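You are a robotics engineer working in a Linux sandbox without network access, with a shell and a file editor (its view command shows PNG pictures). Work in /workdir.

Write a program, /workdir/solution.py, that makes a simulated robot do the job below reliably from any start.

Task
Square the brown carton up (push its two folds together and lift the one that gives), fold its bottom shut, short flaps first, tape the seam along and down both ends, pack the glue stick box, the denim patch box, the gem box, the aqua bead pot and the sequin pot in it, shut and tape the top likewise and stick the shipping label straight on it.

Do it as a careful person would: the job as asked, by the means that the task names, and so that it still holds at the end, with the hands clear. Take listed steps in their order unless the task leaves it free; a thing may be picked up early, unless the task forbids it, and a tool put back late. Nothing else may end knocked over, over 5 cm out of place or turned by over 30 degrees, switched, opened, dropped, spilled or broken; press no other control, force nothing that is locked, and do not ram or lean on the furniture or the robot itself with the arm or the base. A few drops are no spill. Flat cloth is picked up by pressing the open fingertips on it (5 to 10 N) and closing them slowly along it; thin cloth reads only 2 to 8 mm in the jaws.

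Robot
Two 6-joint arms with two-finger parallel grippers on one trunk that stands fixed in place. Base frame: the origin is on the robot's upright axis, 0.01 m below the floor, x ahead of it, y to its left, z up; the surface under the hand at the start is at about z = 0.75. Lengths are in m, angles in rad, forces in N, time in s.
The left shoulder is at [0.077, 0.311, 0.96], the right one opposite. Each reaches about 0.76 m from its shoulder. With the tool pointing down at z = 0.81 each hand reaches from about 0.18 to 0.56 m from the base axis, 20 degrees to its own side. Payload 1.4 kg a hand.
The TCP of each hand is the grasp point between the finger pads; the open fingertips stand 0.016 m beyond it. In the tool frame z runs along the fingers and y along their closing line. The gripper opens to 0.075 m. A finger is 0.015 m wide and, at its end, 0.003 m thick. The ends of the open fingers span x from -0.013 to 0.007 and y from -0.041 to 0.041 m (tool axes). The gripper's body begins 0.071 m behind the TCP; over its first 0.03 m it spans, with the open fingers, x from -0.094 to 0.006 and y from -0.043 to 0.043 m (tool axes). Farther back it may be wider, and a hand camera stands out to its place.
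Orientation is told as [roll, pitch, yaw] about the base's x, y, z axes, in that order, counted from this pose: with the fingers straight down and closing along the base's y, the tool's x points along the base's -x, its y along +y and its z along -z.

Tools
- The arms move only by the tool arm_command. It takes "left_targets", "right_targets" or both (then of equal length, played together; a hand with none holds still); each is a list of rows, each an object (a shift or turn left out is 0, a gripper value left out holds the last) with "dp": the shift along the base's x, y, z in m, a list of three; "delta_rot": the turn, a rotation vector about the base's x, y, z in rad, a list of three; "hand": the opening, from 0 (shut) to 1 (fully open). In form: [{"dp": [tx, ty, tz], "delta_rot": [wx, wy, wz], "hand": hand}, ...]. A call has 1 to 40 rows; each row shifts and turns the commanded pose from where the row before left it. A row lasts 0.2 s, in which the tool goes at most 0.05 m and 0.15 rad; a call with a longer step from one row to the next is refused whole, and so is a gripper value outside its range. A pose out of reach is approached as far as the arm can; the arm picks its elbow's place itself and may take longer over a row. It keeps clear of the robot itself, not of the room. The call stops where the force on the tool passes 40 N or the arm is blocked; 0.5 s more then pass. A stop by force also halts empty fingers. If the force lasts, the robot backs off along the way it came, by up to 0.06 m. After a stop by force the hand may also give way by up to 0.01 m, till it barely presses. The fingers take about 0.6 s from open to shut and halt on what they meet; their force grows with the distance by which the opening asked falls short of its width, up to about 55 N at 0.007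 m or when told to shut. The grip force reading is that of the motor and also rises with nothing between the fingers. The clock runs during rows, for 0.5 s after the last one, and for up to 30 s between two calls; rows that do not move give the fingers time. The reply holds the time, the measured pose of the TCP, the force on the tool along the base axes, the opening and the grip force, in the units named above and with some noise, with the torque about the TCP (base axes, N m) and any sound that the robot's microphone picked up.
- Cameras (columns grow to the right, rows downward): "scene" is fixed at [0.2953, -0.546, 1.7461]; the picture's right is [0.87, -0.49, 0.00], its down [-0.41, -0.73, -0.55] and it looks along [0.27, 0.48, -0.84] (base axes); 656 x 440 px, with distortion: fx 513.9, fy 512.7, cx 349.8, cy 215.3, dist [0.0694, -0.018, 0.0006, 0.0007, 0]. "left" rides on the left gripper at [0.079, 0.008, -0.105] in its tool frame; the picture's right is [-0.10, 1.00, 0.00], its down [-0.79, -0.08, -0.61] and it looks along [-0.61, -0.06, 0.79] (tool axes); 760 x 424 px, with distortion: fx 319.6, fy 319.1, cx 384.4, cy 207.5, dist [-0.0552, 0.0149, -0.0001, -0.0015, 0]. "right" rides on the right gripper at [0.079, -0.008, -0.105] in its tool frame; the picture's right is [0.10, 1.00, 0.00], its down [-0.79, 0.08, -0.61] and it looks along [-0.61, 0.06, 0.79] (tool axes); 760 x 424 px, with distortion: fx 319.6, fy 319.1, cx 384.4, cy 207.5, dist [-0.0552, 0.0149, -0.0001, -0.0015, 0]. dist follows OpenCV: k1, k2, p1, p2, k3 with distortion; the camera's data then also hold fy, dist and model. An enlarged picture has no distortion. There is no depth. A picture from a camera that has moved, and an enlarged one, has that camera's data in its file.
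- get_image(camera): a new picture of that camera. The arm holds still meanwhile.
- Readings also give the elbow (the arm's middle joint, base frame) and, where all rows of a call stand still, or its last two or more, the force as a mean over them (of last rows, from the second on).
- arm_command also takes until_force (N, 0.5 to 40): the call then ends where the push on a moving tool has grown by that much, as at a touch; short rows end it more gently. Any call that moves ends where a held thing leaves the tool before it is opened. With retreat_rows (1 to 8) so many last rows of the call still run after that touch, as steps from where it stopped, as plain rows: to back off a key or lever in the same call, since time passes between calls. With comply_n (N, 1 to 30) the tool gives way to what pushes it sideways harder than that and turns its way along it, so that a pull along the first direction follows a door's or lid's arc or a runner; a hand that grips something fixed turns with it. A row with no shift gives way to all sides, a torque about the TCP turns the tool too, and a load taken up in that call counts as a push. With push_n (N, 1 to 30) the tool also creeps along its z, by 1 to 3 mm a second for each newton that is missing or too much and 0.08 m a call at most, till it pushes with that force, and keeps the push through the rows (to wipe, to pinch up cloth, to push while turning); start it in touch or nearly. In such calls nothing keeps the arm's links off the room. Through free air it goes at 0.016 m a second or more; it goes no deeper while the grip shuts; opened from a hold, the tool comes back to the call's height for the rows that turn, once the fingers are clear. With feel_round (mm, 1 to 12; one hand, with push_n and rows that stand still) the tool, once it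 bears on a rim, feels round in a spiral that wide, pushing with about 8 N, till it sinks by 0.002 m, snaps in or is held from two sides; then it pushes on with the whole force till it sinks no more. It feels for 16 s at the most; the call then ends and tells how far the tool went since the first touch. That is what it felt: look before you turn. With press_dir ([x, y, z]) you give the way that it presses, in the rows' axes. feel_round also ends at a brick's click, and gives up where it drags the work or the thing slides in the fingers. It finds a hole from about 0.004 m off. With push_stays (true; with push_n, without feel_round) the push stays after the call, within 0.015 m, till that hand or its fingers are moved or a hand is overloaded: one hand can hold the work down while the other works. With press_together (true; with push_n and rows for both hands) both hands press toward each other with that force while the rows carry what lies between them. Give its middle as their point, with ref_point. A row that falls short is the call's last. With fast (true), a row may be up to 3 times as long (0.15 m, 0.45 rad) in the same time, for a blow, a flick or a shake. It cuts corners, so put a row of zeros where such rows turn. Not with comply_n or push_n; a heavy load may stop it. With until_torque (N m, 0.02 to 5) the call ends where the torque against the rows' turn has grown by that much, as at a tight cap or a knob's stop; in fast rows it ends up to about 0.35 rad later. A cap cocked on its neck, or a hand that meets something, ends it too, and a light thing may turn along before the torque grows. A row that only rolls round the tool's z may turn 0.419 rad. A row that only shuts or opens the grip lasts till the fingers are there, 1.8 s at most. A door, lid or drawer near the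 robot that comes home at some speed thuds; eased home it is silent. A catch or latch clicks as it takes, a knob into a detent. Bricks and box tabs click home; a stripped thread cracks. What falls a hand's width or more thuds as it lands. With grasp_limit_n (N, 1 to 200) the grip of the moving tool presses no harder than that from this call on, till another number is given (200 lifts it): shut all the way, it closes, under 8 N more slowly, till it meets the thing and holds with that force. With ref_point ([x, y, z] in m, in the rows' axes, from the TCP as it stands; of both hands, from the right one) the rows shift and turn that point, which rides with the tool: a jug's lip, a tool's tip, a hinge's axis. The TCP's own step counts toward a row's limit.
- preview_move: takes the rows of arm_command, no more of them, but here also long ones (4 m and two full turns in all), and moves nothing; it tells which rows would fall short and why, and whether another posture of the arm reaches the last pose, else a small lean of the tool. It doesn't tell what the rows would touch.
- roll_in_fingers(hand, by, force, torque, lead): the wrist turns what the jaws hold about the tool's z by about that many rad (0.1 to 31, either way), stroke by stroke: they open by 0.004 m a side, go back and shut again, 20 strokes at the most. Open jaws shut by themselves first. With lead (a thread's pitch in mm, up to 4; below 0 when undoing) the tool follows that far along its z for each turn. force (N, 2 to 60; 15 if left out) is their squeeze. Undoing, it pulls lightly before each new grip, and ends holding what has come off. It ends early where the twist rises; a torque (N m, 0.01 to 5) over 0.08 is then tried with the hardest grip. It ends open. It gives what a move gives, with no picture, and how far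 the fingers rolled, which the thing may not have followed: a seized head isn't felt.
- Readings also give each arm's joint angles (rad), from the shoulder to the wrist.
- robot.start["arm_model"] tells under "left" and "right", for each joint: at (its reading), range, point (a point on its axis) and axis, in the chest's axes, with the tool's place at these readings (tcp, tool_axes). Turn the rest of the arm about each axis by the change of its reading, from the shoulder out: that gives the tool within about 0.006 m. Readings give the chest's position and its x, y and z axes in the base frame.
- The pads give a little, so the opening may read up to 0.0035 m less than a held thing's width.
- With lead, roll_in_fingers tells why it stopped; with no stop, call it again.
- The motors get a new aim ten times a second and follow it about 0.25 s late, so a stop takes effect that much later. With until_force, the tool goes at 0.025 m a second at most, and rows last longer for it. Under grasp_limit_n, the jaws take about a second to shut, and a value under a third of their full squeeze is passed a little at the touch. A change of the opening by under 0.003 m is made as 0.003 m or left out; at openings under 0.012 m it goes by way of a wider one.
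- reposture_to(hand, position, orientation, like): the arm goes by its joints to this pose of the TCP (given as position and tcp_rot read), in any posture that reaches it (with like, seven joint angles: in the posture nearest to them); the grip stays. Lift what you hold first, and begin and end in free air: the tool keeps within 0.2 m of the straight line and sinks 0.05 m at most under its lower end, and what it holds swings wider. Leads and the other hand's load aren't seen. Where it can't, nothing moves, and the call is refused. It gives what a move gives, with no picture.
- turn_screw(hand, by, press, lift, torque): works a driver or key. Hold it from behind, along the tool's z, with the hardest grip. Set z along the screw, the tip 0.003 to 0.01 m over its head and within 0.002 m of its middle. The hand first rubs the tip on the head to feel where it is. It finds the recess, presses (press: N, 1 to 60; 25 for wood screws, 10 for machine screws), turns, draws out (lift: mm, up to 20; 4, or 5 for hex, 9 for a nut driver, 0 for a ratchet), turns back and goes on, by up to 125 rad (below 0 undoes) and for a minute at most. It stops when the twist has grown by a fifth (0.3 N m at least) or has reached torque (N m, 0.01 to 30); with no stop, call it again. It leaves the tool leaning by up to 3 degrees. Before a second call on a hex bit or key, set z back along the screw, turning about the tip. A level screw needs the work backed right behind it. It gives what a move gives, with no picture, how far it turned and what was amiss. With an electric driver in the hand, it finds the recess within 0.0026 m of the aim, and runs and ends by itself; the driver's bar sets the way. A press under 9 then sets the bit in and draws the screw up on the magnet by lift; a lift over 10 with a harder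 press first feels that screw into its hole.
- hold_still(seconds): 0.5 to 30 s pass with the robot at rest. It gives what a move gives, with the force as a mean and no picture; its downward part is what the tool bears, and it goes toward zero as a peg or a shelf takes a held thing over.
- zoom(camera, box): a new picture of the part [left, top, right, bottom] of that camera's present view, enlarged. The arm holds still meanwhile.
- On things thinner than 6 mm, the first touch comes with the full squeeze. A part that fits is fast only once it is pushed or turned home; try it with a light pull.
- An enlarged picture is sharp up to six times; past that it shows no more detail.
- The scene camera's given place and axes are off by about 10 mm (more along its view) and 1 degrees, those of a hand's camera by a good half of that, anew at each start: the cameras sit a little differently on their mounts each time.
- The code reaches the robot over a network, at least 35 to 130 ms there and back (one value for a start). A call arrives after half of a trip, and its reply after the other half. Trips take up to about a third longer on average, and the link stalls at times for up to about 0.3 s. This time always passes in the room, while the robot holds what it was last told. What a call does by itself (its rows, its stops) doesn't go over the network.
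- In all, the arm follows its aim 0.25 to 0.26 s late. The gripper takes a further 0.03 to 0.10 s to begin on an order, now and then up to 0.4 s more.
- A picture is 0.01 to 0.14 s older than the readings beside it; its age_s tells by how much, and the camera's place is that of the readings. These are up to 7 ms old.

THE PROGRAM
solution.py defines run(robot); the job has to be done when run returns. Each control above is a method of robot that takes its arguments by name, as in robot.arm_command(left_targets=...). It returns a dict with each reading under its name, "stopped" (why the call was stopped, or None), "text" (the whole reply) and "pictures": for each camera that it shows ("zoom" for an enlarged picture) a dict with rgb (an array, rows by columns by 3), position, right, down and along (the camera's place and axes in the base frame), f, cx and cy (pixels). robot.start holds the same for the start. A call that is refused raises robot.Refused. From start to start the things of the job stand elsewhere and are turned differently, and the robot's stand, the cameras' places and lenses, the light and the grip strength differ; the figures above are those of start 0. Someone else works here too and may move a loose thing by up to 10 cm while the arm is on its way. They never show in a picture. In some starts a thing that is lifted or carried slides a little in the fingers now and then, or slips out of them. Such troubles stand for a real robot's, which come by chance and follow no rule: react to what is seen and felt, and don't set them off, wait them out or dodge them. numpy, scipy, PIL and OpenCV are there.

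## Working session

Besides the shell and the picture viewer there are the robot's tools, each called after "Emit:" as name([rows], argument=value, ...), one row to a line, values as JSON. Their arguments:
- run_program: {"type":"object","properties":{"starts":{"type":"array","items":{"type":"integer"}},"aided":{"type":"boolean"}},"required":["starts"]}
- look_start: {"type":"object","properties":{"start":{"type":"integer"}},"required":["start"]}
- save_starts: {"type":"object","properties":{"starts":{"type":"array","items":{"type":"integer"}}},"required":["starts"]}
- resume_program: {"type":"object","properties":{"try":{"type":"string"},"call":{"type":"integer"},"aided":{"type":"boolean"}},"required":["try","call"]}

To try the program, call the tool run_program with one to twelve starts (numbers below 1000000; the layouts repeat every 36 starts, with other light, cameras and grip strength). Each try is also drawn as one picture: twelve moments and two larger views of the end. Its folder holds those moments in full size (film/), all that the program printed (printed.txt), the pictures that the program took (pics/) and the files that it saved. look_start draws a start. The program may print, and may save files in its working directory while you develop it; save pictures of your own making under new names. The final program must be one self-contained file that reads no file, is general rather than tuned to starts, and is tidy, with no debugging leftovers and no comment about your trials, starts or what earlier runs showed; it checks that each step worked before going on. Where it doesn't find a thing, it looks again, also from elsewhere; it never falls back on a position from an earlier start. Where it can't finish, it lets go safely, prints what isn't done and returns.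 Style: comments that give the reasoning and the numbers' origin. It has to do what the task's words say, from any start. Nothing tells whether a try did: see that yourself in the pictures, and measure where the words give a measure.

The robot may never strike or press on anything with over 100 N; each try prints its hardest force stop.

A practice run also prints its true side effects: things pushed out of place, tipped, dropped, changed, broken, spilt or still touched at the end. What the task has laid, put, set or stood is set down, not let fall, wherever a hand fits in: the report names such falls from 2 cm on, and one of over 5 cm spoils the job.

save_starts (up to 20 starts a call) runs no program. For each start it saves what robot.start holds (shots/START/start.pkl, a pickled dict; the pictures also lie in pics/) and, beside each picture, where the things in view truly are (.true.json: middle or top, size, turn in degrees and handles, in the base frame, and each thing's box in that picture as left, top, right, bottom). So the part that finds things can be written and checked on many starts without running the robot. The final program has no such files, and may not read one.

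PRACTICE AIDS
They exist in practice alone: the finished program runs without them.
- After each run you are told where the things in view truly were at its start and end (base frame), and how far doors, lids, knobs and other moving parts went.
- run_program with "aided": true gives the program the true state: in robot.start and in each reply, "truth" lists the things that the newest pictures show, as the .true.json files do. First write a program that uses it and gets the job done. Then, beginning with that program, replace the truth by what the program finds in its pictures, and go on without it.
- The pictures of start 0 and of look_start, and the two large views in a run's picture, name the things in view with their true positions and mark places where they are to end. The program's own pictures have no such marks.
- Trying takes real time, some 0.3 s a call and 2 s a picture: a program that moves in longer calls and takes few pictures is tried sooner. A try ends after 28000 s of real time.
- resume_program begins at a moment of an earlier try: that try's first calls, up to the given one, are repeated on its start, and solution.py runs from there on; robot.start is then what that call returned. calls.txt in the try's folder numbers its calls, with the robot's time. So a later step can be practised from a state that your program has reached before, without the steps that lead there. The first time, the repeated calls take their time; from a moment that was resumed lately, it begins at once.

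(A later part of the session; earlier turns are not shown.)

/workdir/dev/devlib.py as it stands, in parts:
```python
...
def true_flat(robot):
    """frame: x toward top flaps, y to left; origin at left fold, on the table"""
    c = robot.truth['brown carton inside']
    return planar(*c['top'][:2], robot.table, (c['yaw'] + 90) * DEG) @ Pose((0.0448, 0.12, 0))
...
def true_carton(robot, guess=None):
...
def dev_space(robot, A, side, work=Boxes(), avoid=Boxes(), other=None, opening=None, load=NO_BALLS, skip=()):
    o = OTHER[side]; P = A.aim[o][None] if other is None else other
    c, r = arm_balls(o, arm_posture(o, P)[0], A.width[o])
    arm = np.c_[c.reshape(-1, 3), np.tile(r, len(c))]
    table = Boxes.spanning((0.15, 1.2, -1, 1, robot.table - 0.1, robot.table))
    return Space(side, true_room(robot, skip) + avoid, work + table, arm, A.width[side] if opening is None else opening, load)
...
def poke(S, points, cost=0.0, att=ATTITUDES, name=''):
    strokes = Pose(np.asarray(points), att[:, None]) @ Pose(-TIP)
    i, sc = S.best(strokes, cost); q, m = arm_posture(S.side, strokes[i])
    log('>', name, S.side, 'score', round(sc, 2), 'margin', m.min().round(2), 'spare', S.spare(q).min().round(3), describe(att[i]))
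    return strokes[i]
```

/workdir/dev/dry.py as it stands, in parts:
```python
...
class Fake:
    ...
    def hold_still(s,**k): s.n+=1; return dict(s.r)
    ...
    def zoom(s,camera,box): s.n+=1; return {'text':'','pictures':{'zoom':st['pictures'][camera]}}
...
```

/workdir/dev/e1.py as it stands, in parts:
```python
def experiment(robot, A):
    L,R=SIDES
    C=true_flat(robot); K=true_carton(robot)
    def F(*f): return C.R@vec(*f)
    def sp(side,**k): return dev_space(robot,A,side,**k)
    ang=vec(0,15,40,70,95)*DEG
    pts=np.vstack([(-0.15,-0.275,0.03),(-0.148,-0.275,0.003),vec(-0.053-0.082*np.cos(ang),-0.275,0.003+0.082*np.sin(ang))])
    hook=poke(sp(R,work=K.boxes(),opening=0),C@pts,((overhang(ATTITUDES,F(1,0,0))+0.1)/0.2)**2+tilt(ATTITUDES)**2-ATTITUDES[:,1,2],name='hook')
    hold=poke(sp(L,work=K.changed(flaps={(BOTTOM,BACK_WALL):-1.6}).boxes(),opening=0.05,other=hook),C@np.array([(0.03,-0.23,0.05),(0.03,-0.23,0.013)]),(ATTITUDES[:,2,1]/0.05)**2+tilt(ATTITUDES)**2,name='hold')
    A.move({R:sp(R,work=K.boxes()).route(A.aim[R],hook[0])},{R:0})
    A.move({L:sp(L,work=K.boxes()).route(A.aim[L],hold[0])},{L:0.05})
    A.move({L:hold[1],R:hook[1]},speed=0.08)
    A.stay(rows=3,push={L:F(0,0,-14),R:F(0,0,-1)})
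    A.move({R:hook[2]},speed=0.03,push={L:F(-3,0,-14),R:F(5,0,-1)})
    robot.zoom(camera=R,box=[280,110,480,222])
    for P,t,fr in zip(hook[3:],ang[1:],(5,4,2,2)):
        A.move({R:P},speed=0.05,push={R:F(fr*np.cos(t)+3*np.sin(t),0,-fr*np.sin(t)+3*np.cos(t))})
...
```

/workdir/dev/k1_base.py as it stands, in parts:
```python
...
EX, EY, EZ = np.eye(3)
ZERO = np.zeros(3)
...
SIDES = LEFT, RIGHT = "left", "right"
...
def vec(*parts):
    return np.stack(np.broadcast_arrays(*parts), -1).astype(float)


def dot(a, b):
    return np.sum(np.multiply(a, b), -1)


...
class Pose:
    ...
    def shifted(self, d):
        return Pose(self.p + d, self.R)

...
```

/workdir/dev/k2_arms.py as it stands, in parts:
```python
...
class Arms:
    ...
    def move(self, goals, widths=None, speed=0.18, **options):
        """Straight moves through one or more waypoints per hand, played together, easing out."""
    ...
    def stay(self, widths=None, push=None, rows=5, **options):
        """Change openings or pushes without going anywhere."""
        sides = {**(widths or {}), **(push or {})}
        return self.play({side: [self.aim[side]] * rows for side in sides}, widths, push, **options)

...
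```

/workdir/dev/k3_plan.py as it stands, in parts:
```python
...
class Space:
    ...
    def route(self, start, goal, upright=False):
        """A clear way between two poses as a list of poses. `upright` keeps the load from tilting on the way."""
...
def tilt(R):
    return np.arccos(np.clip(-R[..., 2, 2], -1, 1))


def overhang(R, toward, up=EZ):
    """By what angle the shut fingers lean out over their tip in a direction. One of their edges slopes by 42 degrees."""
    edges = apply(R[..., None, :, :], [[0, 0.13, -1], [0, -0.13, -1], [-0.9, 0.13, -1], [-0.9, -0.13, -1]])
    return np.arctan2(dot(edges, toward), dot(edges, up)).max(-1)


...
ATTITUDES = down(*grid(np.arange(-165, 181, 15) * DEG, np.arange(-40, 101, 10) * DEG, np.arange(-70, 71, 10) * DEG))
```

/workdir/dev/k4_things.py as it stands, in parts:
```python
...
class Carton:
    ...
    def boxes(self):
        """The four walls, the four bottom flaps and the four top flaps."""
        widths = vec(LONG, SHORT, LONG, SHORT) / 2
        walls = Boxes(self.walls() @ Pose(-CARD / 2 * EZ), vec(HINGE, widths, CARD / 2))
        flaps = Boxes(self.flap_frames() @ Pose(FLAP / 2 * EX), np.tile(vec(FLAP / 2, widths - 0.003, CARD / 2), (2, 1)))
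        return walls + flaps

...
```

```bash
cd /workdir && cat dev/devlib.py dev/B dev/L dev/dry.py
```

```text
# ---- dev harness ----
import pickle, time, json, traceback
np.set_printoptions(precision=3, suppress=True, linewidth=220)
CACHED = True
_LOG = open('log.txt', 'w')
def log(*a):
    print(*a, file=_LOG); _LOG.flush()
_SKIP = ('left_', 'right_', 'chest', 't:', 'left joints allow', 'right joints allow', 'taken', 'stops so far')
class Spy:
    def __init__(self, robot, n0=0):
        self._r = robot; self.start = robot.start; self.Refused = robot.Refused; self.n = n0
        self._c = None; self.wall = 2; self.truth = {}; self.arms = None; self.hist = []; self.seen = set(); self.state_fn = None; self.states = {}
        self._note(robot.start)
    def _note(self, r):
        self.seen = set()
        for t in r.get('truth') or []:
            self.truth[t['name']] = t; self.seen.add(t['name'])
    def carton(self):
        T = self.truth
        s = ''
        if 'brown carton' in self.seen:
            c = T['brown carton']; s = f"C{c['centre']} y{c['yaw']:.0f} t{c['tilt']}"
        elif 'brown carton inside' in self.seen:
            c = T['brown carton inside']; s = f"I{c['top']} y{c['yaw']:.0f}"
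        wall = None
        for k in sorted(self.seen):
            if 'now' in T[k]:
                if k.endswith('wall'): wall = 180 - T[k]['now'] if 'back' in k else T[k]['now']
                elif abs(T[k]['now']) > 2.9: s += ' ' + ''.join(w[0] for w in k.split()[2:4]) + f"={T[k]['now']:.0f}"
        if wall is not None: s += f' W={wall:.1f}'; self.wall = wall
        return s
    def __getattr__(self, name):
        f = getattr(self._r, name)
        def g(**k):
            if self.state_fn: self.states[self.n] = self.state_fn()
            r = f(**k); self.n += 1; self._note(r)
            rec = {a: b for a, b in r.items() if a != 'pictures'}; rec['n'] = self.n; rec['call'] = name
            if self.arms:
                rec['aim'] = {s: (p.p, p.R) for s, p in self.arms.aim.items()}; rec['sent'] = {s: (p.p, p.R) for s, p in self.arms.sent.items()}
                rec['push'] = dict(self.arms.push); rec['wanted'] = dict(self.arms.wanted); rec['going'] = dict(self.arms.going); rec['trim'] = dict(self.arms.trim); rec['offset'] = dict(self.arms.offset); rec['width'] = dict(self.arms.width)
            self.hist.append(rec)
            s = f"#{self.n} {name[:4]}"
            if name in ('get_image', 'zoom'):
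                c = self.carton()
                if c == self._c or not c: return r
                s += ' ' + k['camera'] + ' ' + c; self._c = c
            if 'left_position' in r:
                s += f" t={r['t']}"
                for side in SIDES:
                    if side + '_targets' in k or k.get('hand') == side or name == 'hold_still':
                        P = read_pose(r, side)
                        if self.arms:
                            keep = self.arms.reply; self.arms.reply = r; P = self.arms.pose(side); self.arms.reply = keep
                        s += f" | {side[0].upper()}{P.p}"
                        if self.arms:
                            A = self.arms.aim[side]
                            s += f" e{np.round((P.p - A.p) * 1000).astype(int)} r{np.round(rotvec(P.R @ A.R.T) / DEG).astype(int)}"
                        s += f" F{np.round(r.get(side + '_mean force', r[side + '_ft_force'])).astype(int)} w{r[side + '_gripper_width'] * 1000:.1f}"
                c = self.carton()
                if c != getattr(self, '_c', None): s += ' ' + c
                self._c = c
            ex = [l for l in r['text'].split('\n') if not l.startswith(_SKIP) and 'times; it has' not in l]
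            if ex: s += '  !! ' + ' / '.join(ex)
            log(s)
            return r
        return g
    def save(self):
        if self.state_fn: self.states[self.n] = self.state_fn()
        pickle.dump(self.hist, open('hist.pkl', 'wb')); pickle.dump(self.states, open('states.pkl', 'wb'))

def true_flat(robot):
    """frame: x toward top flaps, y to left; origin at left fold, on the table"""
    c = robot.truth['brown carton inside']
    return planar(*c['top'][:2], robot.table, (c['yaw'] + 90) * DEG) @ Pose((0.0448, 0.12, 0))
WALLN = ('front', 'right', 'back', 'left')
def true_carton(robot, guess=None):
    T = robot.truth
    if guess is None: guess = Carton(true_flat(robot) @ Pose((0, -0.12, CARD)))
    def make(x): return Carton(Pose(guess.pose.p + x[:3], rot(x[3:6]) @ guess.pose.R), guess.corner + x[6], flaps)
    flaps = guess.flaps.copy()
    for e, en in enumerate(('bottom', 'top')):
        for w, wn in enumerate(WALLN):
            if f'brown carton {wn} {en} flap' in robot.seen: flaps[e, w] = T[f'brown carton {wn} {en} flap']['now'] * DEG
    names = ['brown carton'] + [f'brown carton {w} wall' for w in WALLN[1:]] + [f'brown carton {w} {e} flap' for e in ('bottom', 'top') for w in WALLN]
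    def f(x):
        c = make(x); p = c.boxes().pose.p
        r = [p[i] - T[n]['centre'] for i, n in enumerate(names) if n in robot.seen]
        if 'brown carton inside' in robot.seen: r.append(c.pose @ (-0.0448, 0, 0.085) - T['brown carton inside']['top'])
        return np.r_[np.ravel(r), x * 0.002]
    o = least_squares(f, np.zeros(7))
    if np.abs(o.fun).max() > 0.003: log('true_carton residual', np.abs(o.fun).max())
    return make(o.x)
def true_room(robot, skip=()):
    T = robot.truth; z = robot.table; B = Boxes()
    for n, t in T.items():
        if n in skip: continue
        if n.endswith((' box', ' pot')): B += Boxes(planar(*t['centre'], t['yaw'] * DEG), np.array(t['size']) / 2)
        if n == 'shipping label': B += FEEDER_SHAPE.at(planar(*t['centre'][:2], z, (t['yaw'] + 90) * DEG) @ Pose((0.027, 0, 0)))
        if n == 'order board': B += BOARD_SHAPE.at(planar(*t['centre'][:2], z, (t['yaw'] + 90) * DEG))
        if n == 'red tape gun': B += GUN_SHAPE.at(true_gun(robot))
    x = T['shipping label']['centre'][0]
    return B + Boxes.spanning((x + 0.04, x + 0.3, -0.2, 0.3, z, z + 0.27))
def true_gun(robot):
    t = robot.truth['red tape gun']
    return planar(*t['handles'][0][:2], robot.table, t['yaw'] * DEG) @ Pose((0.1235, 0.027, 0))
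def dev_space(robot, A, side, work=Boxes(), avoid=Boxes(), other=None, opening=None, load=NO_BALLS, skip=()):
    o = OTHER[side]; P = A.aim[o][None] if other is None else other
    c, r = arm_balls(o, arm_posture(o, P)[0], A.width[o])
    arm = np.c_[c.reshape(-1, 3), np.tile(r, len(c))]
    table = Boxes.spanning((0.15, 1.2, -1, 1, robot.table - 0.1, robot.table))
    return Space(side, true_room(robot, skip) + avoid, work + table, arm, A.width[side] if opening is None else opening, load)
OFFSETS = {28: {'left': [1.51, 0.02, 0.05, -2.63, 1.3, -3.61], 'right': [-0.57, 0.18, 0.1, -0.55, 1.24, 2.26]}, 35: {'left': [-0.66, 0.1, 0.13, 3.26, 0.83, 0.87], 'right': [-0.1, -0.04, 0.42, 0.59, -3.59, -0.52]}}
def peek(robot, at, size=0.3):
    """zoom the scene camera on a place"""
    c = SCENE0 or robot.start['pictures']['scene']
    d = np.asarray(at) - c['position']; z = d @ c['along']
    u, v = c['cx'] + c['f'] * (d @ c['right']) / z, c['cy'] + c['f'] * (d @ c['down']) / z
    h = c['f'] * size / z
    return robot.zoom(camera='scene', box=[int(max(0, u - h)), int(max(0, v - h * .67)), int(min(656, u + h)), int(min(440, v + h * .67))])

def run(robot):
    t0 = time.time()
    spy = Spy(robot, RESUME_N)
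    arms = Arms(spy) if 'left_position' in spy.start else None
    if RESUME:
        h = pickle.loads(RESUME)
        spy.start = {**h['reply'], **spy.start}
        spy.truth = {**h['truth'], **spy.truth}
        arms = Arms(spy)
        arms.aim = {s: Pose(*a) for s, a in h['aim'].items()}
        arms.sent = {s: Pose(*a) for s, a in h['sent'].items()}; arms.going = h['going']; arms.push = h['push']; arms.wanted = h['wanted']; arms.trim = h['trim']; arms.offset = h['offset']; arms.width = h['width']
        if h['reply'].get('stopped'): [arms.resync(s) for s in SIDES]
        spy.saved = h.get('state')
    spy.arms = arms
    spy.truth = {**KNOWN, **spy.truth}
    if 'shipping label' in KNOWN: spy.table = TABLE
    if START in OFFSETS and not RESUME and CACHED:
        arms.offset = {s: np.array(OFFSETS[START][s]) * DEG for s in SIDES}; [arms.resync(s) for s in SIDES]
    try:
        experiment(spy, arms)
    except Exception:
        log(traceback.format_exc()); print(traceback.format_exc()[-600:])
    spy.save()
    log('real time', round(time.time() - t0))

def describe(R):
    return f"z{np.round(R[:,2],2)} cam{np.round(R[:,0],2)}"
def poke(S, points, cost=0.0, att=ATTITUDES, name=''):
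    strokes = Pose(np.asarray(points), att[:, None]) @ Pose(-TIP)
    i, sc = S.best(strokes, cost); q, m = arm_posture(S.side, strokes[i])
    log('>', name, S.side, 'score', round(sc, 2), 'margin', m.min().round(2), 'spare', S.spare(q).min().round(3), describe(att[i]))
    return strokes[i]
#!/bin/bash
# B exp start   |  B exp start runnumber call
cd /workdir; python3 dev/build.py $1 $2 $3 $4 && python3 dev/dry.py $2
#!/bin/bash
# show logs of newest run(s) + montage of the last (or S=start)
cd /workdir; n=$(ls runs | tail -1 | cut -c1-3); for d in $(ls -d runs/${n}_start${S:-*}); do echo $d; cut -c1-${W:-330} $d/log.txt | grep -E "${G:-.}" | tail -${N:-60}; done; python3 dev/mont.py $(basename $d) "${1:-}" ${2:-3} ${3:-520}
# offline dry run of solution.py with an ideal robot (reach check only)
import sys,os,pickle,json,glob,tempfile
import numpy as np
from scipy.spatial.transform import Rotation
start=int(sys.argv[1])%36
src=open('/workdir/solution.py').read()
os.chdir(tempfile.mkdtemp())
G={'DRY':True}
exec(compile(src,'solution.py','exec'),G)
st=pickle.load(open(f'/workdir/shots/{start}/start.pkl','rb'))
truth={}
for f in glob.glob(f'/workdir/shots/{start}/pics/*.true.json'):
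    d=json.load(open(f))
    for t in (d if isinstance(d,list) else d.get('things',d)): truth[t['name']]=t
class Fake:
    class Refused(Exception): pass
    def __init__(s):
        s.start=dict(st); s.start['truth']=list(truth.values()); s.r=dict(s.start); s.r['text']=''; s.r['stopped']=None
        s.P={k:G['read_pose'](st,k) for k in G['SIDES']}; s.worst=(9,)
        if G.get('RESUME'):
            h=pickle.loads(G['RESUME']); s.P={k:G['Pose'](*v) for k,v in h['sent'].items()}
            s.start={'pictures':st['pictures'],**h['reply'],'truth':list(h['truth'].values())}; s.r={**s.start,'text':'','stopped':None}
        s.n=0
    def arm_command(s,**k):
        s.n+=1
        for side in G['SIDES']:
            for row in k.get(side+'_targets',[]):
                P=s.P[side]; s.P[side]=G['Pose'](P.p+row['dp'],G['rot'](row['delta_rot'])@P.R)
                if 'hand' in row: s.r[side+'_gripper_width']=row['hand']*.075
                m=G['margin'](side,s.P[side])
                if m<s.worst[0]: s.worst=(round(m,3),s.n,side,np.round(s.P[side].p,3))
            s.r[side+'_position']=list(s.P[side].p); s.r[side+'_tcp_rot']=list(Rotation.from_matrix(s.P[side].R@G['TOOL_DOWN']).as_euler('xyz'))
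        return dict(s.r)
    def preview_move(s,**k): return {"text":""}
    def hold_still(s,**k): s.n+=1; return dict(s.r)
    def get_image(s,camera): s.n+=1; return {'text':'','pictures':st['pictures']}
    def zoom(s,camera,box): s.n+=1; return {'text':'','pictures':{'zoom':st['pictures'][camera]}}
F=Fake(); G['run'](F); print(''.join(l for l in open('log.txt') if l.startswith('>')),end=''); print('dry calls',F.n,'worst margin',F.worst)
```

View /workdir/start0/pics/000_scene.png

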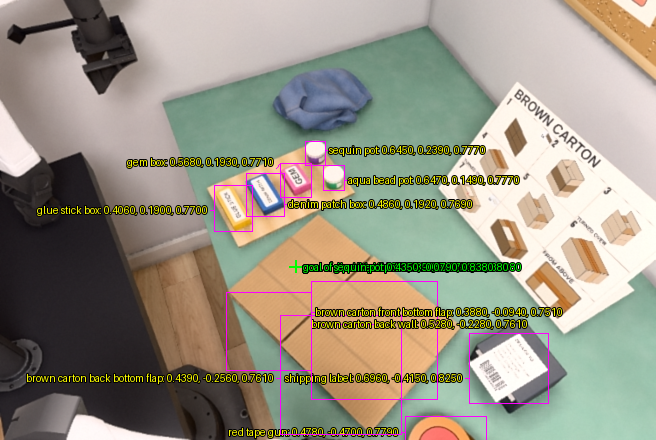

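```bash
cd /workdir && sed -i 's/-0.275/-0.29/g; s/(0.03,-0.23,0.05),(0.03,-0.23,0.013)/(0.035,-0.22,0.05),(0.035,-0.22,0.013)/' dev/e1.py && dev/B e1.py 28
```

```text
> hook right score -0.17 margin 0.5 spare 0.017 z[ 0.22  0.41 -0.88] cam[ 0.36 -0.88 -0.32]
> hold left score 0.44 margin 0.31 spare 0.001 z[ 0.35 -0.35 -0.87] cam[-0.61  0.61 -0.5 ]
> lift right score 3.58 margin 0.22 spare -0.001 z[ 0.17  0.   -0.98] cam[-0.98  0.   -0.17]
> pin left score 1.37 margin 0.68 spare 0.001 z[ 0.81 -0.34 -0.47] cam[ 0.3   0.94 -0.17]
dry calls 33 worst margin (np.float64(0.098), 17, 'left', array([ 0.477, -0.02 ,  0.814]))
```

Emit:
run_program(starts=[28], aided=true)

```text
start 28: the program ran to its end; ended at 70 s after 33 calls; force stops 0; side effects: none; picture: runs/021_start28/film.png
truly, at the start (base frame, m): brown carton middle [0.493, 0.022, 0.75], turned -91.0 degrees; glue stick box middle [0.617, 0.331, 0.768], turned -80.0 degrees; brown carton inside top [0.449, 0.023, 0.836], turned -91.0 degrees; denim patch box middle [0.538, 0.317, 0.767], turned -80.0 degrees; gem box middle [0.458, 0.303, 0.769], turned -80.0 degrees; aqua bead pot middle [0.373, 0.334, 0.775], turned -80.0 degrees; sequin pot middle [0.389, 0.245, 0.775], turned -80.0 degrees; shipping label middle [0.673, -0.267, 0.823], turned -87.0 degrees; brown carton back bottom flap middle [0.396, -0.145, 0.76], turned to 0.0 degrees (shut 90.0, open 0.0); brown carton front bottom flap middle [0.4, 0.024, 0.75], turned to 0.0 degrees (shut 90.0, open 0.0); brown carton right bottom flap middle [0.399, -0.181, 0.753], turned to -0.0 degrees (shut 90.0, open 0.0); brown carton left bottom flap middle [0.404, 0.059, 0.757], turned to 0.0 degrees (shut 90.0, open 0.0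); brown carton back wall middle [0.49, -0.147, 0.76], turned to 178.0 degrees (shut 90.0, open 0.0); brown carton right wall middle [0.489, -0.183, 0.753], turned to 2.0 degrees (shut 90.0, open 0.0); brown carton left wall middle [0.494, 0.057, 0.757], turned to 2.0 degrees (shut 90.0, open 0.0); brown carton back top flap middle [0.583, -0.15, 0.76], turned to 0.0 degrees (shut 90.0, open 0.0)
truly, at the end (base frame, m): brown carton middle [0.539, 0.026, 0.75], turned -98.0 degrees; glue stick box middle [0.617, 0.331, 0.768], turned -80.0 degrees; brown carton inside top [0.495, 0.032, 0.836], turned -98.0 degrees; denim patch box middle [0.538, 0.317, 0.767], turned -80.0 degrees; shipping label middle [0.673, -0.267, 0.823], turned -87.0 degrees; brown carton back bottom flap middle [0.423, -0.13, 0.765], turned to -7.0 degrees (shut 90.0, open 0.0); brown carton front bottom flap middle [0.446, 0.038, 0.751], turned to 1.2 degrees (shut 90.0, open 0.0); brown carton right bottom flap middle [0.422, -0.165, 0.753], turned to 0.3 degrees (shut 90.0, open 0.0); brown carton left bottom flap middle [0.455, 0.073, 0.757], turned to -1.1 degrees (shut 90.0, open 0.0); brown carton back wall middle [0.516, -0.143, 0.76], turned to 178.0 degrees (shut 90.0, open 0.0); brown carton right wall middle [0.511, -0.178, 0.753], turned to 2.0 degrees (shut 90.0, open 0.0); brown carton left wall middle [0.544, 0.06, 0.757], turned to 2.0 degrees (shut 90.0, open 0.0); brown carton right top flap middle [0.6, -0.19, 0.753], turned to 0.4 degrees (shut 90.0, open 0.0); brown carton back top flap middle [0.609, -0.155, 0.76], turned to -0.4 degrees (shut 90.0, open 0.0); red tape gun middle [0.451, -0.377, 0.777], turned 5.0 degrees; brown carton front top flap middle [0.632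, 0.013, 0.75], turned to 0.7 degrees (shut 90.0, open 0.0)
truly, parts that move: brown carton back bottom flap turns from 90 (shut) to 0 (open) degrees: 0 at the start, -35.6 to 0.5 on the way, -7 at the end; brown carton front bottom flap turns from 90 (shut) to 0 (open) degrees: 0 at the start, 0 to 1.2 on the way, 1.2 at the end; brown carton right bottom flap turns from 90 (shut) to 0 (open) degrees: -0 at the start, -0.1 to 0.4 on the way, 0.3 at the end; brown carton left bottom flap turns from 90 (shut) to 0 (open) degrees: 0 at the start, -1.1 to 0 on the way, -1.1 at the end; brown carton back wall turns from 90 (shut) to 0 (open) degrees: 178 at the start, 178 to 178 on the way, 178 at the end; brown carton right wall turns from 90 (shut) to 0 (open) degrees: 2 at the start, 2 to 2 on the way, 2 at the end; brown carton left wall turns from 90 (shut) to 0 (open) degrees: 2 at the start, 2 to 2 on the way, 2 at the end; brown carton back top flap turns from 90 (shut) to 0 (open) degrees: 0 at the start, -1 to 0 on the way, -0.4 at the end
```

```bash
cd /workdir && dev/L
```

```text
runs/021_start28
> hook right score -0.17 margin 0.5 spare 0.017 z[ 0.22  0.41 -0.88] cam[ 0.36 -0.88 -0.32]
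> hold left score 0.44 margin 0.31 spare 0.001 z[ 0.35 -0.35 -0.87] cam[-0.61  0.61 -0.5 ]
#1 arm_ t=4.3 | R[ 0.335 -0.153  0.791] e[-2 -2 -2] r[ 0  1 -1] F[ 5  4 -3] w0.0 C[0.493, 0.022, 0.75] y-91 t0 W=2.0
#2 arm_ t=9.7 | L[ 0.52  -0.075  0.809] e[-2 -2 -3] r[0 0 0] F[-13  12   0] w50.2
#3 arm_ t=11.1 | L[ 0.518 -0.073  0.773] e[-4  0 -2] r[0 0 0] F[1 0 4] w50.2 | R[ 0.336 -0.153  0.762] e[-3 -3 -3] r[0 1 0] F[-1  2  4] w0.0
#4 arm_ t=12.3 | L[ 0.519 -0.074  0.77 ] e[-3  0 -5] r[0 0 0] F[-4  5 15] w49.8 | R[ 0.336 -0.154  0.762] e[-3 -3 -3] r[0 1 0] F[0 3 4] w0.0
#5 arm_ t=13.7 | L[ 0.521 -0.074  0.772] e[-1 -1 -4] r[0 0 0] F[ 3  2 14] w49.8 | R[ 0.345 -0.154  0.764] e[-7 -3 -1] r[0 1 0] F[-16  -2   8] w0.0
#7 arm_ t=15.2 | R[ 0.348 -0.157  0.782] e[-7 -6 -5] r[-1  2  0] F[-7  1 -9] w0.0 C[0.492, 0.022, 0.75] y-90 t0 bb=-11 W=2.0
#8 arm_ t=16.8 | R[ 0.356 -0.161  0.805] e[-15  -9 -13] r[-2  4 -1] F[ -5   1 -10] w0.0 C[0.489, 0.02, 0.751] y-89 t1 bb=-24 W=2.0
#9 arm_ t=18.6 | R[ 0.368 -0.165  0.82 ] e[-38 -13 -22] r[-2  9 -1] F[-16  -2  -2] w0.0 C[0.487, 0.019, 0.751] y-87 t1 bb=-36 W=2.0
#10 arm_ t=20.2 | R[ 0.374 -0.172  0.817] e[-67 -19 -30] r[-4 16 -2] F[-18  -2   2] w0.0 C[0.484, 0.018, 0.75] y-84 t0 bb=-36 W=2.0
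#12 arm_ t=22.5 | L[ 0.518 -0.075  0.769] e[-4 -2 -6] r[0 1 1] F[ 5 -6  5] w50.2 | R[ 0.35  -0.153  0.865] e[-1 -2 -2] r[0 0 0] F[ 8  1 -1] w0.0 C[0.484, 0.018, 0.75] y-85 t0 bb=-14 W=2.0
#13 hold t=26.0 | L[ 0.518 -0.075  0.769] e[-4 -2 -6] r[0 1 1] F[ 3 -4  4] w50.2 | R[ 0.349 -0.153  0.865] e[-2 -2 -2] r[0 0 0] F[ 7  1 -1] w0.0
#14 arm_ t=27.4 | L[ 0.524 -0.075  0.813] e[ 2 -2  1] r[-1  0  1] F[ 1  0 -3] w50.2 C[0.481, 0.023, 0.75] y-85 t0 bb=-14 W=2.0
> lift right score 4.22 margin 0.26 spare -0.004 z[ 0.17  0.   -0.98] cam[-0.98  0.   -0.17]
#16 arm_ t=32.3 | L[ 0.525 -0.076  0.815] e[ 3 -2  2] r[-1  0  1] F[ 0 -2 -4] w0.0 | R[ 0.473 -0.284  0.802] e[-2  0 -2] r[0 0 0] F[-10   0   1] w0.0
> pin left score 2.97 margin 0.77 spare -0.007 z[ 0.79 -0.06 -0.6 ] cam[0.24 0.94 0.22]
#17 arm_ t=36.6 | L[ 0.341 -0.062  0.784] e[-3  1 -7] r[ 0  1 -1] F[-1  0  3] w0.0 C[0.482, 0.023, 0.75] y-85 t0 bb=-13 W=2.0
#18 arm_ t=38.4 | L[ 0.375 -0.046  0.764] e[-9 14  3] r[5 0 1] F[-13  12  13] w0.0 | R[ 0.473 -0.285  0.763] e[-2 -4 -3] r[ 0  0 -1] F[1 0 2] w0.0 C[0.531, 0.014, 0.75] y-96 t0 W=2.0
#19 arm_ t=39.6 | L[ 0.377 -0.046  0.767] e[-7 14  6] r[ 4 -1  1] F[-8  8 21] w0.0
#21 arm_ t=40.9 | R[ 0.473 -0.283  0.763] e[ -1 -18  -2] r[-2  0 -1] F[ -2 -10   5] w0.0
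#22 arm_ t=42.2 | L[ 0.371 -0.051  0.756] e[-13   9  -6] r[3 1 0] F[-6 10 16] w0.0 | R[ 0.476 -0.232  0.797] e[ 2 30  9] r[5 0 2] F[ 0  0 -5] w0.0 C[0.539, 0.026, 0.75] y-98 t0 bb=-7 W=2.0
#23 arm_ t=43.6 | L[ 0.371 -0.051  0.756] e[-13   9  -6] r[3 1 0] F[-5 10 15] w0.0 | R[ 0.47  -0.221  0.831] e[-3 30  4] r[6 0 1] F[ 0  0 -5] w0.0
#25 arm_ t=45.4 | L[ 0.371 -0.051  0.756] e[-13   9  -6] r[3 1 0] F[-6  8 16] w0.0 | R[ 0.467 -0.195  0.874] e[-3 24  1] r[4 0 1] F[ 0 -2 -5] w0.0
#26 arm_ t=47.2 | L[ 0.371 -0.051  0.756] e[-13   9  -6] r[3 1 0] F[-6  8 15] w0.0 | R[ 0.464 -0.141  0.909] e[-1 19 -1] r[3 0 1] F[-10  -6  -4] w0.0
#27 arm_ t=48.8 | L[ 0.371 -0.051  0.756] e[-14   9  -6] r[3 1 0] F[-6  9 15] w0.0 | R[ 0.458 -0.086  0.92 ] e[-2 18  0] r[3 0 1] F[-11  -7  -4] w0.0
#28 arm_ t=50.8 | L[ 0.371 -0.051  0.756] e[-14   9  -6] r[3 1 0] F[-6 10 16] w0.0 | R[ 0.45  -0.018  0.9  ] e[-4 16 -5] r[3 1 0] F[-13 -11  -4] w0.0
#30 arm_ t=54.1 | L[ 0.373 -0.051  0.755] e[-11   9  -6] r[3 1 0] F[-5  0  9] w0.0 | R[ 0.471 -0.204  0.931] e[ 3 -1 -4] r[0 0 0] F[10  3  1] w0.0
#32 hold t=59.8 | L[ 0.373 -0.051  0.755] e[-11   9  -6] r[3 1 0] F[-5 -1  9] w0.0 | R[ 0.471 -0.205  0.931] e[ 2 -1 -4] r[0 0 0] F[12  4  2] w0.0
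#33 hold t=70.4 | L[ 0.373 -0.051  0.755] e[-11   9  -6] r[3 1 0] F[-5 -1  9] w0.0 | R[ 0.471 -0.205  0.931] e[ 2 -1 -4] r[0 0 0] F[12  4  2] w0.0
real time 75
```

View /workdir/dev/m.png

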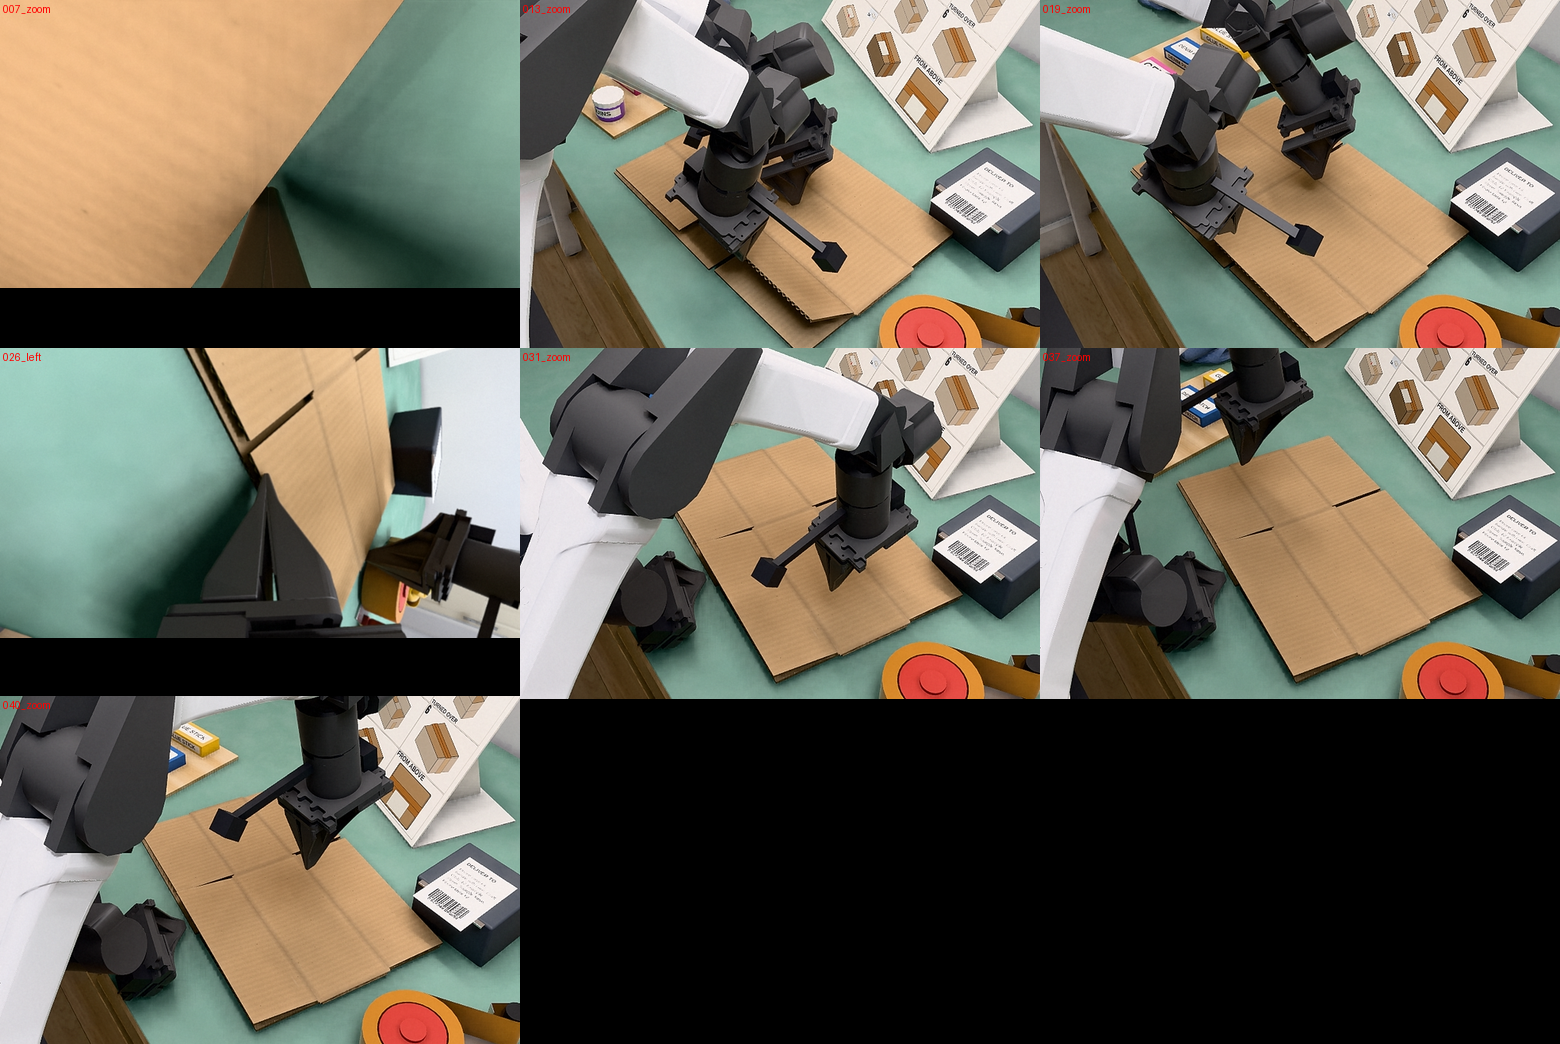

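```bash
cd /workdir && ls runs; for d in runs/00[5-9]* runs/01[0-8]*; do echo "== $d: $(grep -c . $d/log.txt 2>/dev/null) lines; Wmax $(grep -o 'W=[0-9.]*' $d/log.txt 2>/dev/null| sort -t= -k2 -n | tail -1); tiltmax $(grep -oE ' t[0-9]+' $d/log.txt 2>/dev/null| tr -d ' t' | sort -n | tail -1)"; done; ls runs/010*
```

```text
002_start1
004_start6
005_start0
006_start0
007_start10
007_start35
008_start28
009_start27
010_start0
011_start24
012_start23
013_start24
014_start24
015_start24
016_start24
017_start27
018_start24
019_start28
019_start35
020_start28
021_start28
== runs/005_start0:  lines; Wmax ; tiltmax 
== runs/006_start0: 44 lines; Wmax ; tiltmax 0
== runs/007_start10: 140 lines; Wmax ; tiltmax 0
== runs/007_start35: 140 lines; Wmax ; tiltmax 0
== runs/008_start28: 33 lines; Wmax ; tiltmax 0
== runs/009_start27: 29 lines; Wmax ; tiltmax 3
== runs/010_start0: 33 lines; Wmax ; tiltmax 
== runs/011_start24: 31 lines; Wmax ; tiltmax 29
== runs/012_start23: 92 lines; Wmax ; tiltmax 
== runs/013_start24: 26 lines; Wmax ; tiltmax 26
== runs/014_start24: 17 lines; Wmax ; tiltmax 
== runs/015_start24: 30 lines; Wmax ; tiltmax 3
== runs/016_start24: 17 lines; Wmax ; tiltmax 
== runs/017_start27: 58 lines; Wmax W=2.0; tiltmax 8
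== runs/018_start24: 24 lines; Wmax W=2.0; tiltmax 2
calls.txt
film
film.png
hist.pkl
log.txt
pics
printed.txt
solution.py
states.pkl
```

```bash
cd /workdir && for r in 009_start27 010_start0 014_start24; do echo "== $r"; sed -n '/^def experiment/,$p' runs/$r/solution.py | grep -v '^[A-Z_0-9]* *=' | cut -c1-220 | head -32; grep -E 'arm_' runs/$r/log.txt | tail -7 | cut -c1-250; done
```

```text
== 009_start27
def experiment(robot, A):
    L,R=SIDES
    C=true_flat(robot)
    def tip(p,Rm): return C@Pose(p,Rm)@Pose((0.003,0,-0.016))
    A.move({L:tip((-0.14,0.0,0.02),down(-0.1,0.5)),R:tip((-0.14,-0.40,0.02),down(-0.1,0.5))})
    robot.zoom(camera=L,box=[290,110,470,210]);robot.zoom(camera=R,box=[290,110,470,210]);robot.get_image(camera=L)
    for rl,rr in ((0,0),(-0.3,-0.15),(0.15,0.15)):
        C=true_flat(robot)
        RL=down(0,0.3,rl); RR=down(0,0.3,rr)
        A.move({L:tip((0,0.02,0.06),RL),R:tip((0,-0.43,0.06),RR)},{L:0,R:0})
        A.move({L:tip((0,0.02,-0.003),RL),R:tip((0,-0.43,-0.003),RR)},speed=0.08)
        A.move({L:tip((0,-0.05,-0.003),RL),R:tip((0,-0.36,0.0),RR)},speed=0.08)
        A.move({L:tip((0,-0.1,-0.003),RL).turned(-EX*0.2),R:tip((0,-0.31,0.0),RR).turned(EX*0.2)},speed=0.08)
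        peek(robot,C@(0,-0.2,0.05),0.35)
        A.move({R:tip((0,-0.31,0.04),RR).turned(EX*0.2)},speed=0.03)
        A.move({R:tip((0,-0.31,0.0),RR).turned(EX*0.2)},speed=0.08)
        A.move({L:tip((0,0.02,0.003),RL),R:tip((0,-0.43,0.003),RR)},speed=0.08)
#21 arm_ t=33.5 | L[0.382 0.149 0.805] e[-4 -2 -6] r[ 0  1 -1] F[ 0  1 -5] w0.0 | R[ 0.379 -0.293  0.809] e[ 1  6 -1] r[1 0 0] F[ 0  1 -6] w0.0 C[0.386, 0.015, 0.738] y-90 t0 bw=178 lw=2  !! stops so far: 1, the hardest at 56 N
#22 arm_ t=35.3 | L[0.382 0.15  0.76 ] e[-4 -1 13] r[ 1  1 -2] F[-3  1 14] w0.0 | R[ 0.374 -0.291  0.757] e[-3  8 10] r[2 0 0] F[-4  0 16] w0.0  !! stops so far: 1, the hardest at 56 N
#23 arm_ t=37.0 | L[0.385 0.116 0.761] e[ 1 34 14] r[ 9  0 -1] F[-5 12 10] w0.0 | R[ 0.375 -0.276  0.757] e[ -4 -47   7] r[-11   0  -2] F[ -9 -16  15] w0.0 C[0.387, 0.009, 0.738] y-91 t0 bw=178 lw=2  !! stops so far: 1, the hardest at 56 N
#24 arm_ t=38.9 | L[0.385 0.117 0.762] e[ 1 86 15] r[21  0  0] F[0 1 2] w0.0 | R[ 0.377 -0.28   0.758] e[  -3 -101    8] r[-24   1  -5] F[ 1 -2  2] w0.0  !! stops so far: 2, the hardest at 56 N / stopped in row 5 (right hand): the force on the tool p
#26 arm_ t=43.3 | R[ 0.374 -0.203  0.771] e[ -5 -24 -19] r[-6  2 -2] F[-4 -8 -5] w0.0 C[0.392, 0.083, 0.74] y-92 t1 bw=178 lw=2  !! stops so far: 2, the hardest at 56 N
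#27 arm_ t=44.7 | R[ 0.376 -0.195  0.758] e[ -4 -17   7] r[-4  1 -1] F[-4 -9 26] w0.0 C[0.394, 0.091, 0.738] y-92 t0 bw=178 lw=2  !! stops so far: 2, the hardest at 56 N
#28 arm_ t=47.0 | L[0.386 0.133 0.763] e[  1 -18  10] r[-3  0 -1] F[ 1 -7  7] w0.0 | R[ 0.381 -0.264  0.76 ] e[ 3 35  7] r[ 8 -1  2] F[0 7 1] w0.0  !! stops so far: 2, the hardest at 56 N
== 010_start0
def experiment(robot, A):
    L,R=SIDES
    A.move({L:Pose((0.42,0.20,0.84),down(0.0,0.0)),R:Pose((0.42,-0.14,0.89),down(1.57,0.92))}); A.settle(L,R)
    b=[260,135,510,275]
    robot.zoom(camera=R,box=b)
    A.move({L:Pose((0.42,0.20,0.84),down(1.57,0.0))}); A.settle(L)
    robot.zoom(camera=R,box=b)
    A.grip({L:0})
    robot.zoom(camera=R,box=b)
    A.move({L:Pose((0.42,0.20,0.84),down(0,0.0))}); A.settle(L)
    robot.zoom(camera=R,box=[310,135,450,215])
    A.move({R:Pose((0.42,-0.24,1.08),down(1.57,1.2))})
    robot.zoom(camera=R,box=[140,0,620,270])
    A.move({L:Pose((0.42,0.20,0.84),down(0,0.0,-1.0))}); A.settle(L)
    robot.zoom(camera=R,box=[140,0,620,270])
#7 arm_ t=11.3 | L[0.412 0.203 0.831] e[-8  3 -9] r[1 2 0] F[ 9 -1 -3] w75.0
#8 arm_ t=12.2 | L[0.419 0.201 0.837] e[-1  1 -3] r[0 1 0] F[ 0  0 -5] w75.0
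#9 arm_ t=13.2 | L[0.421 0.2   0.841] e[2 0 1] r[0 0 1] F[ 4 -1 -3] w75.0
#11 arm_ t=15.2 | L[0.422 0.201 0.841] e[2 1 1] r[0 0 1] F[ 2  0 -3] w0.0
#13 arm_ t=18.8 | L[0.42  0.201 0.848] e[0 1 8] r[0 0 0] F[-10   4   0] w0.0
#14 arm_ t=19.8 | L[0.419 0.2   0.843] e[-1  0  3] r[ 0  0 -1] F[-4  2  2] w0.0
#15 arm_ t=20.7 | L[0.42  0.2   0.842] e[0 0 2] r[0 0 0] F[-3  0  3] w0.0
== 014_start24
def experiment(robot, A):
    L,R=SIDES
    C=true_flat(robot)
    def tip(p,Rm): return C@Pose(p,Rm)@Pose((-0.001,0,-0.016))
    def at(s): return C.inv()@(A.pose(s)@(0.001,0,0.016))
    RL=down(-0.6,0.2,-0.3); RR=down(1.57,0,-0.75)
    A.move({L:tip((0,-0.15,0.04),RL),R:tip((-0.16,-0.28,0.03),RR)},{L:0,R:0})
    A.move({L:tip((0,-0.15,0.01),RL),R:tip((-0.15,-0.28,0.0),RR)},speed=0.08)
    A.grip({L:0,R:0},rows=2,push={L:-EZ*10,R:-EZ*0})
    A.move({R:tip((-0.128,-0.28,0.0),RR)},speed=0.05)
    robot.zoom(camera=R,box=[280,110,480,222])
    for a in (15,40,70):
        t=a*DEG; r=0.07
        A.move({R:tip((-0.05-r*np.cos(t),-0.28,0.008+r*np.sin(t)),RR)},speed=0.05)
    robot.get_image(camera=R)
    A.move({R:tip((-0.16,-0.28,0.08),RR)},speed=0.08)
    robot.hold_still(seconds=3)
    robot.get_image(camera=R)
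    C=true_flat(robot)
    RL2=down(-1.57,0,0.5); RR2=down(0,0.3,0.9)
    A.move({L:[tip((0,-0.1,0.1),RL),tip((-0.14,-0.1,0.1),RL2),tip((-0.14,-0.19,0.03),RL2)],R:[tip((-0.16,-0.4,0.12),RR),tip((0,-0.44,0.12),RR2),tip((0,-0.43,0.03),RR2)]},push={L:0*EZ})
    A.move({L:tip((-0.12,-0.19,0.01),RL2),R:tip((0,-0.425,0.0),RR2)},speed=0.08)
    A.move({L:tip((-0.12,-0.19,0.004),RL2)},push={L:-EZ*8},speed=0.02)
    log('z1',at(L))
    robot.get_image(camera=L)
    A.move({R:tip((-0.02,-0.402,0),RR2)},speed=0.05)
    for a in (10,25,45,70,90):
        t=a*DEG; r=0.16
        A.move({R:tip((-0.02,-0.24-r*np.cos(t),r*np.sin(t)),RR2)},speed=0.08,push={R:0*EZ})
        if a in(25,90): peek(robot,C@(0,-0.2,0.05),0.35)
    A.move({R:tip((0,-0.36,0.2),RR2)},speed=0.08)
    peek(robot,C@(0,-0.2,0.05),0.35)
```

```bash
cd /workdir && grep -E 'arm_' runs/009_start27/log.txt | sed -n '4,6p;11,13p' | cut -c1-230
```

```text
#7 arm_ t=9.0 | L[0.381 0.082 0.754] e[-3 57  6] r[13  0  1] F[-5 15 11] w0.0 | R[ 0.379 -0.317  0.758] e[ -1 -33   8] r[-7 -1 -1] F[ 0 -9  5] w0.0 C[0.39, -0.029, 0.738] y-91 t0 bw=178 lw=2
#8 arm_ t=10.6 | L[0.382 0.079 0.753] e[ -2 104   6] r[24  0  1] F[-4 23 19] w0.0 | R[ 0.379 -0.313  0.756] e[ -1 -78   6] r[-18   0  -3] F[ -6 -20  15] w0.0
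#10 arm_ t=12.8 | R[ 0.382 -0.312  0.783] e[  2 -77  -7] r[-18   0  -4] F[  0 -21  -5] w0.0 C[0.391, -0.029, 0.745] y-90 t3 bw=178 lw=2
#15 arm_ t=21.7 | L[0.399 0.074 0.76 ] e[16 28 13] r[ 6 -3  3] F[-6 16 19] w0.0 | R[ 0.376 -0.322  0.755] e[ -7 -56   5] r[-12   1  -2] F[ -7 -18   2] w0.0 C[0.389, -0.038, 0.738] y-89 t0 bw=178 lw=2
#16 arm_ t=23.2 | L[0.401 0.075 0.761] e[18 79 15] r[17 -2  5] F[-1  2  5] w0.6 | R[ 0.374 -0.325  0.756] e[  -9 -109    6] r[-24   2  -4] F[ 1 -3  1] w0.0 C[0.39, -0.038, 0.738] y-89 t0 bw=178 lw=2  !! stops so far: 1, the hardes
#18 arm_ t=28.0 | R[ 0.364 -0.279  0.783] e[-19 -63  -7] r[-16   4  -4] F[ -1 -16  -6] w0.0 C[0.394, -0.001, 0.745] y-92 t3 bw=178 lw=2  !! stops so far: 1, the hardest at 56 N
```

```bash
cd /workdir && cp dev/e1.py dev/e1_hook.py && cat > dev/e3.py <<'EOF'
def experiment(robot, A):
    L,R=SIDES
    def sp(side,**k): return dev_space(robot,A,side,**k)
    first=True
    for ohl,ohr,P in ((-0.65,0.15,27),(-0.15,0.15,27),(-0.65,-0.1,27)):
        C=true_flat(robot); K=true_carton(robot)
        def F(*f): return C.R@vec(*f)
        r=poke(sp(R,work=K.boxes(),opening=0),C@np.array([(0,-0.425,0.04),(0,-0.425,0.0),(0,-0.41,0.0)]),((overhang(ATTITUDES,F(0,1,0))-ohr)/0.05)**2+tilt(ATTITUDES)**2+3*dot(ATTITUDES[...,1],F(1,0,0))**2,name='r')
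        l=poke(sp(L,work=K.boxes(),opening=0),C@np.array([(0,0.015,0.04),(0,0.015,0.0),(0,0,0.0)]),((overhang(ATTITUDES,F(0,-1,0))-ohl)/0.05)**2+tilt(ATTITUDES)**2+3*dot(ATTITUDES[...,1],F(1,0,0))**2,name='l')
        A.move({R:sp(R,work=K.boxes()).route(A.aim[R],r[0]),L:sp(L,work=K.boxes()).route(A.aim[L],l[0])},{R:0,L:0})
        A.move({L:l[1],R:r[1]},speed=0.08)
        A.move({L:l[2],R:r[2]},speed=0.03,push={L:F(0,-3,-4),R:F(0,3,-1)})
        A.stay(rows=8,push={L:F(0,-P,-6),R:F(0,P,0)})
        robot.zoom(camera=L,box=[280,110,480,222]); robot.zoom(camera=R,box=[280,110,480,222])
        for h in (0.02,0.05):
            A.move({R:r[2].shifted(h*EZ)},speed=0.03)
            robot.hold_still(seconds=1)
        robot.zoom(camera=R,box=[280,110,480,222])
        if robot.wall>8: break
        A.move({R:r[2]},speed=0.05)
        A.stay(rows=6,push={L:ZERO,R:ZERO})
        A.move({L:[l[1],l[0]],R:[r[1],r[0]]},speed=0.08)
EOF
dev/B e3.py 28
```

```text
> r right score 1.99 margin 0.81 spare -0.007 z[ 0.17  0.   -0.98] cam[-0.98  0.   -0.17]
> l left score 3.04 margin 0.64 spare -0.004 z[-0.   -0.66 -0.75] cam[-0.98 -0.15  0.13]
> r right score 1.99 margin 0.81 spare -0.007 z[ 0.17  0.   -0.98] cam[-0.98  0.   -0.17]
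> l left score 0.41 margin 1.03 spare 0.022 z[ 0.25 -0.28 -0.93] cam[-0.94 -0.31 -0.16]
> r right score 9.39 margin 0.82 spare -0.016 z[ 0.17  0.17 -0.97] cam[-0.98  0.03 -0.17]
> l left score 3.04 margin 0.64 spare -0.004 z[-0.   -0.66 -0.75] cam[-0.98 -0.15  0.13]
dry calls 42 worst margin (np.float64(0.039), 1, 'left', array([0.234, 0.521, 1.043]))
```

```bash
cd /workdir && sed -i 's/,(-0.65,-0.1,27))/)/' dev/e3.py && dev/B e3.py 28 | tail -1
```

```text
dry calls 28 worst margin (np.float64(0.039), 1, 'left', array([0.234, 0.521, 1.043]))
```

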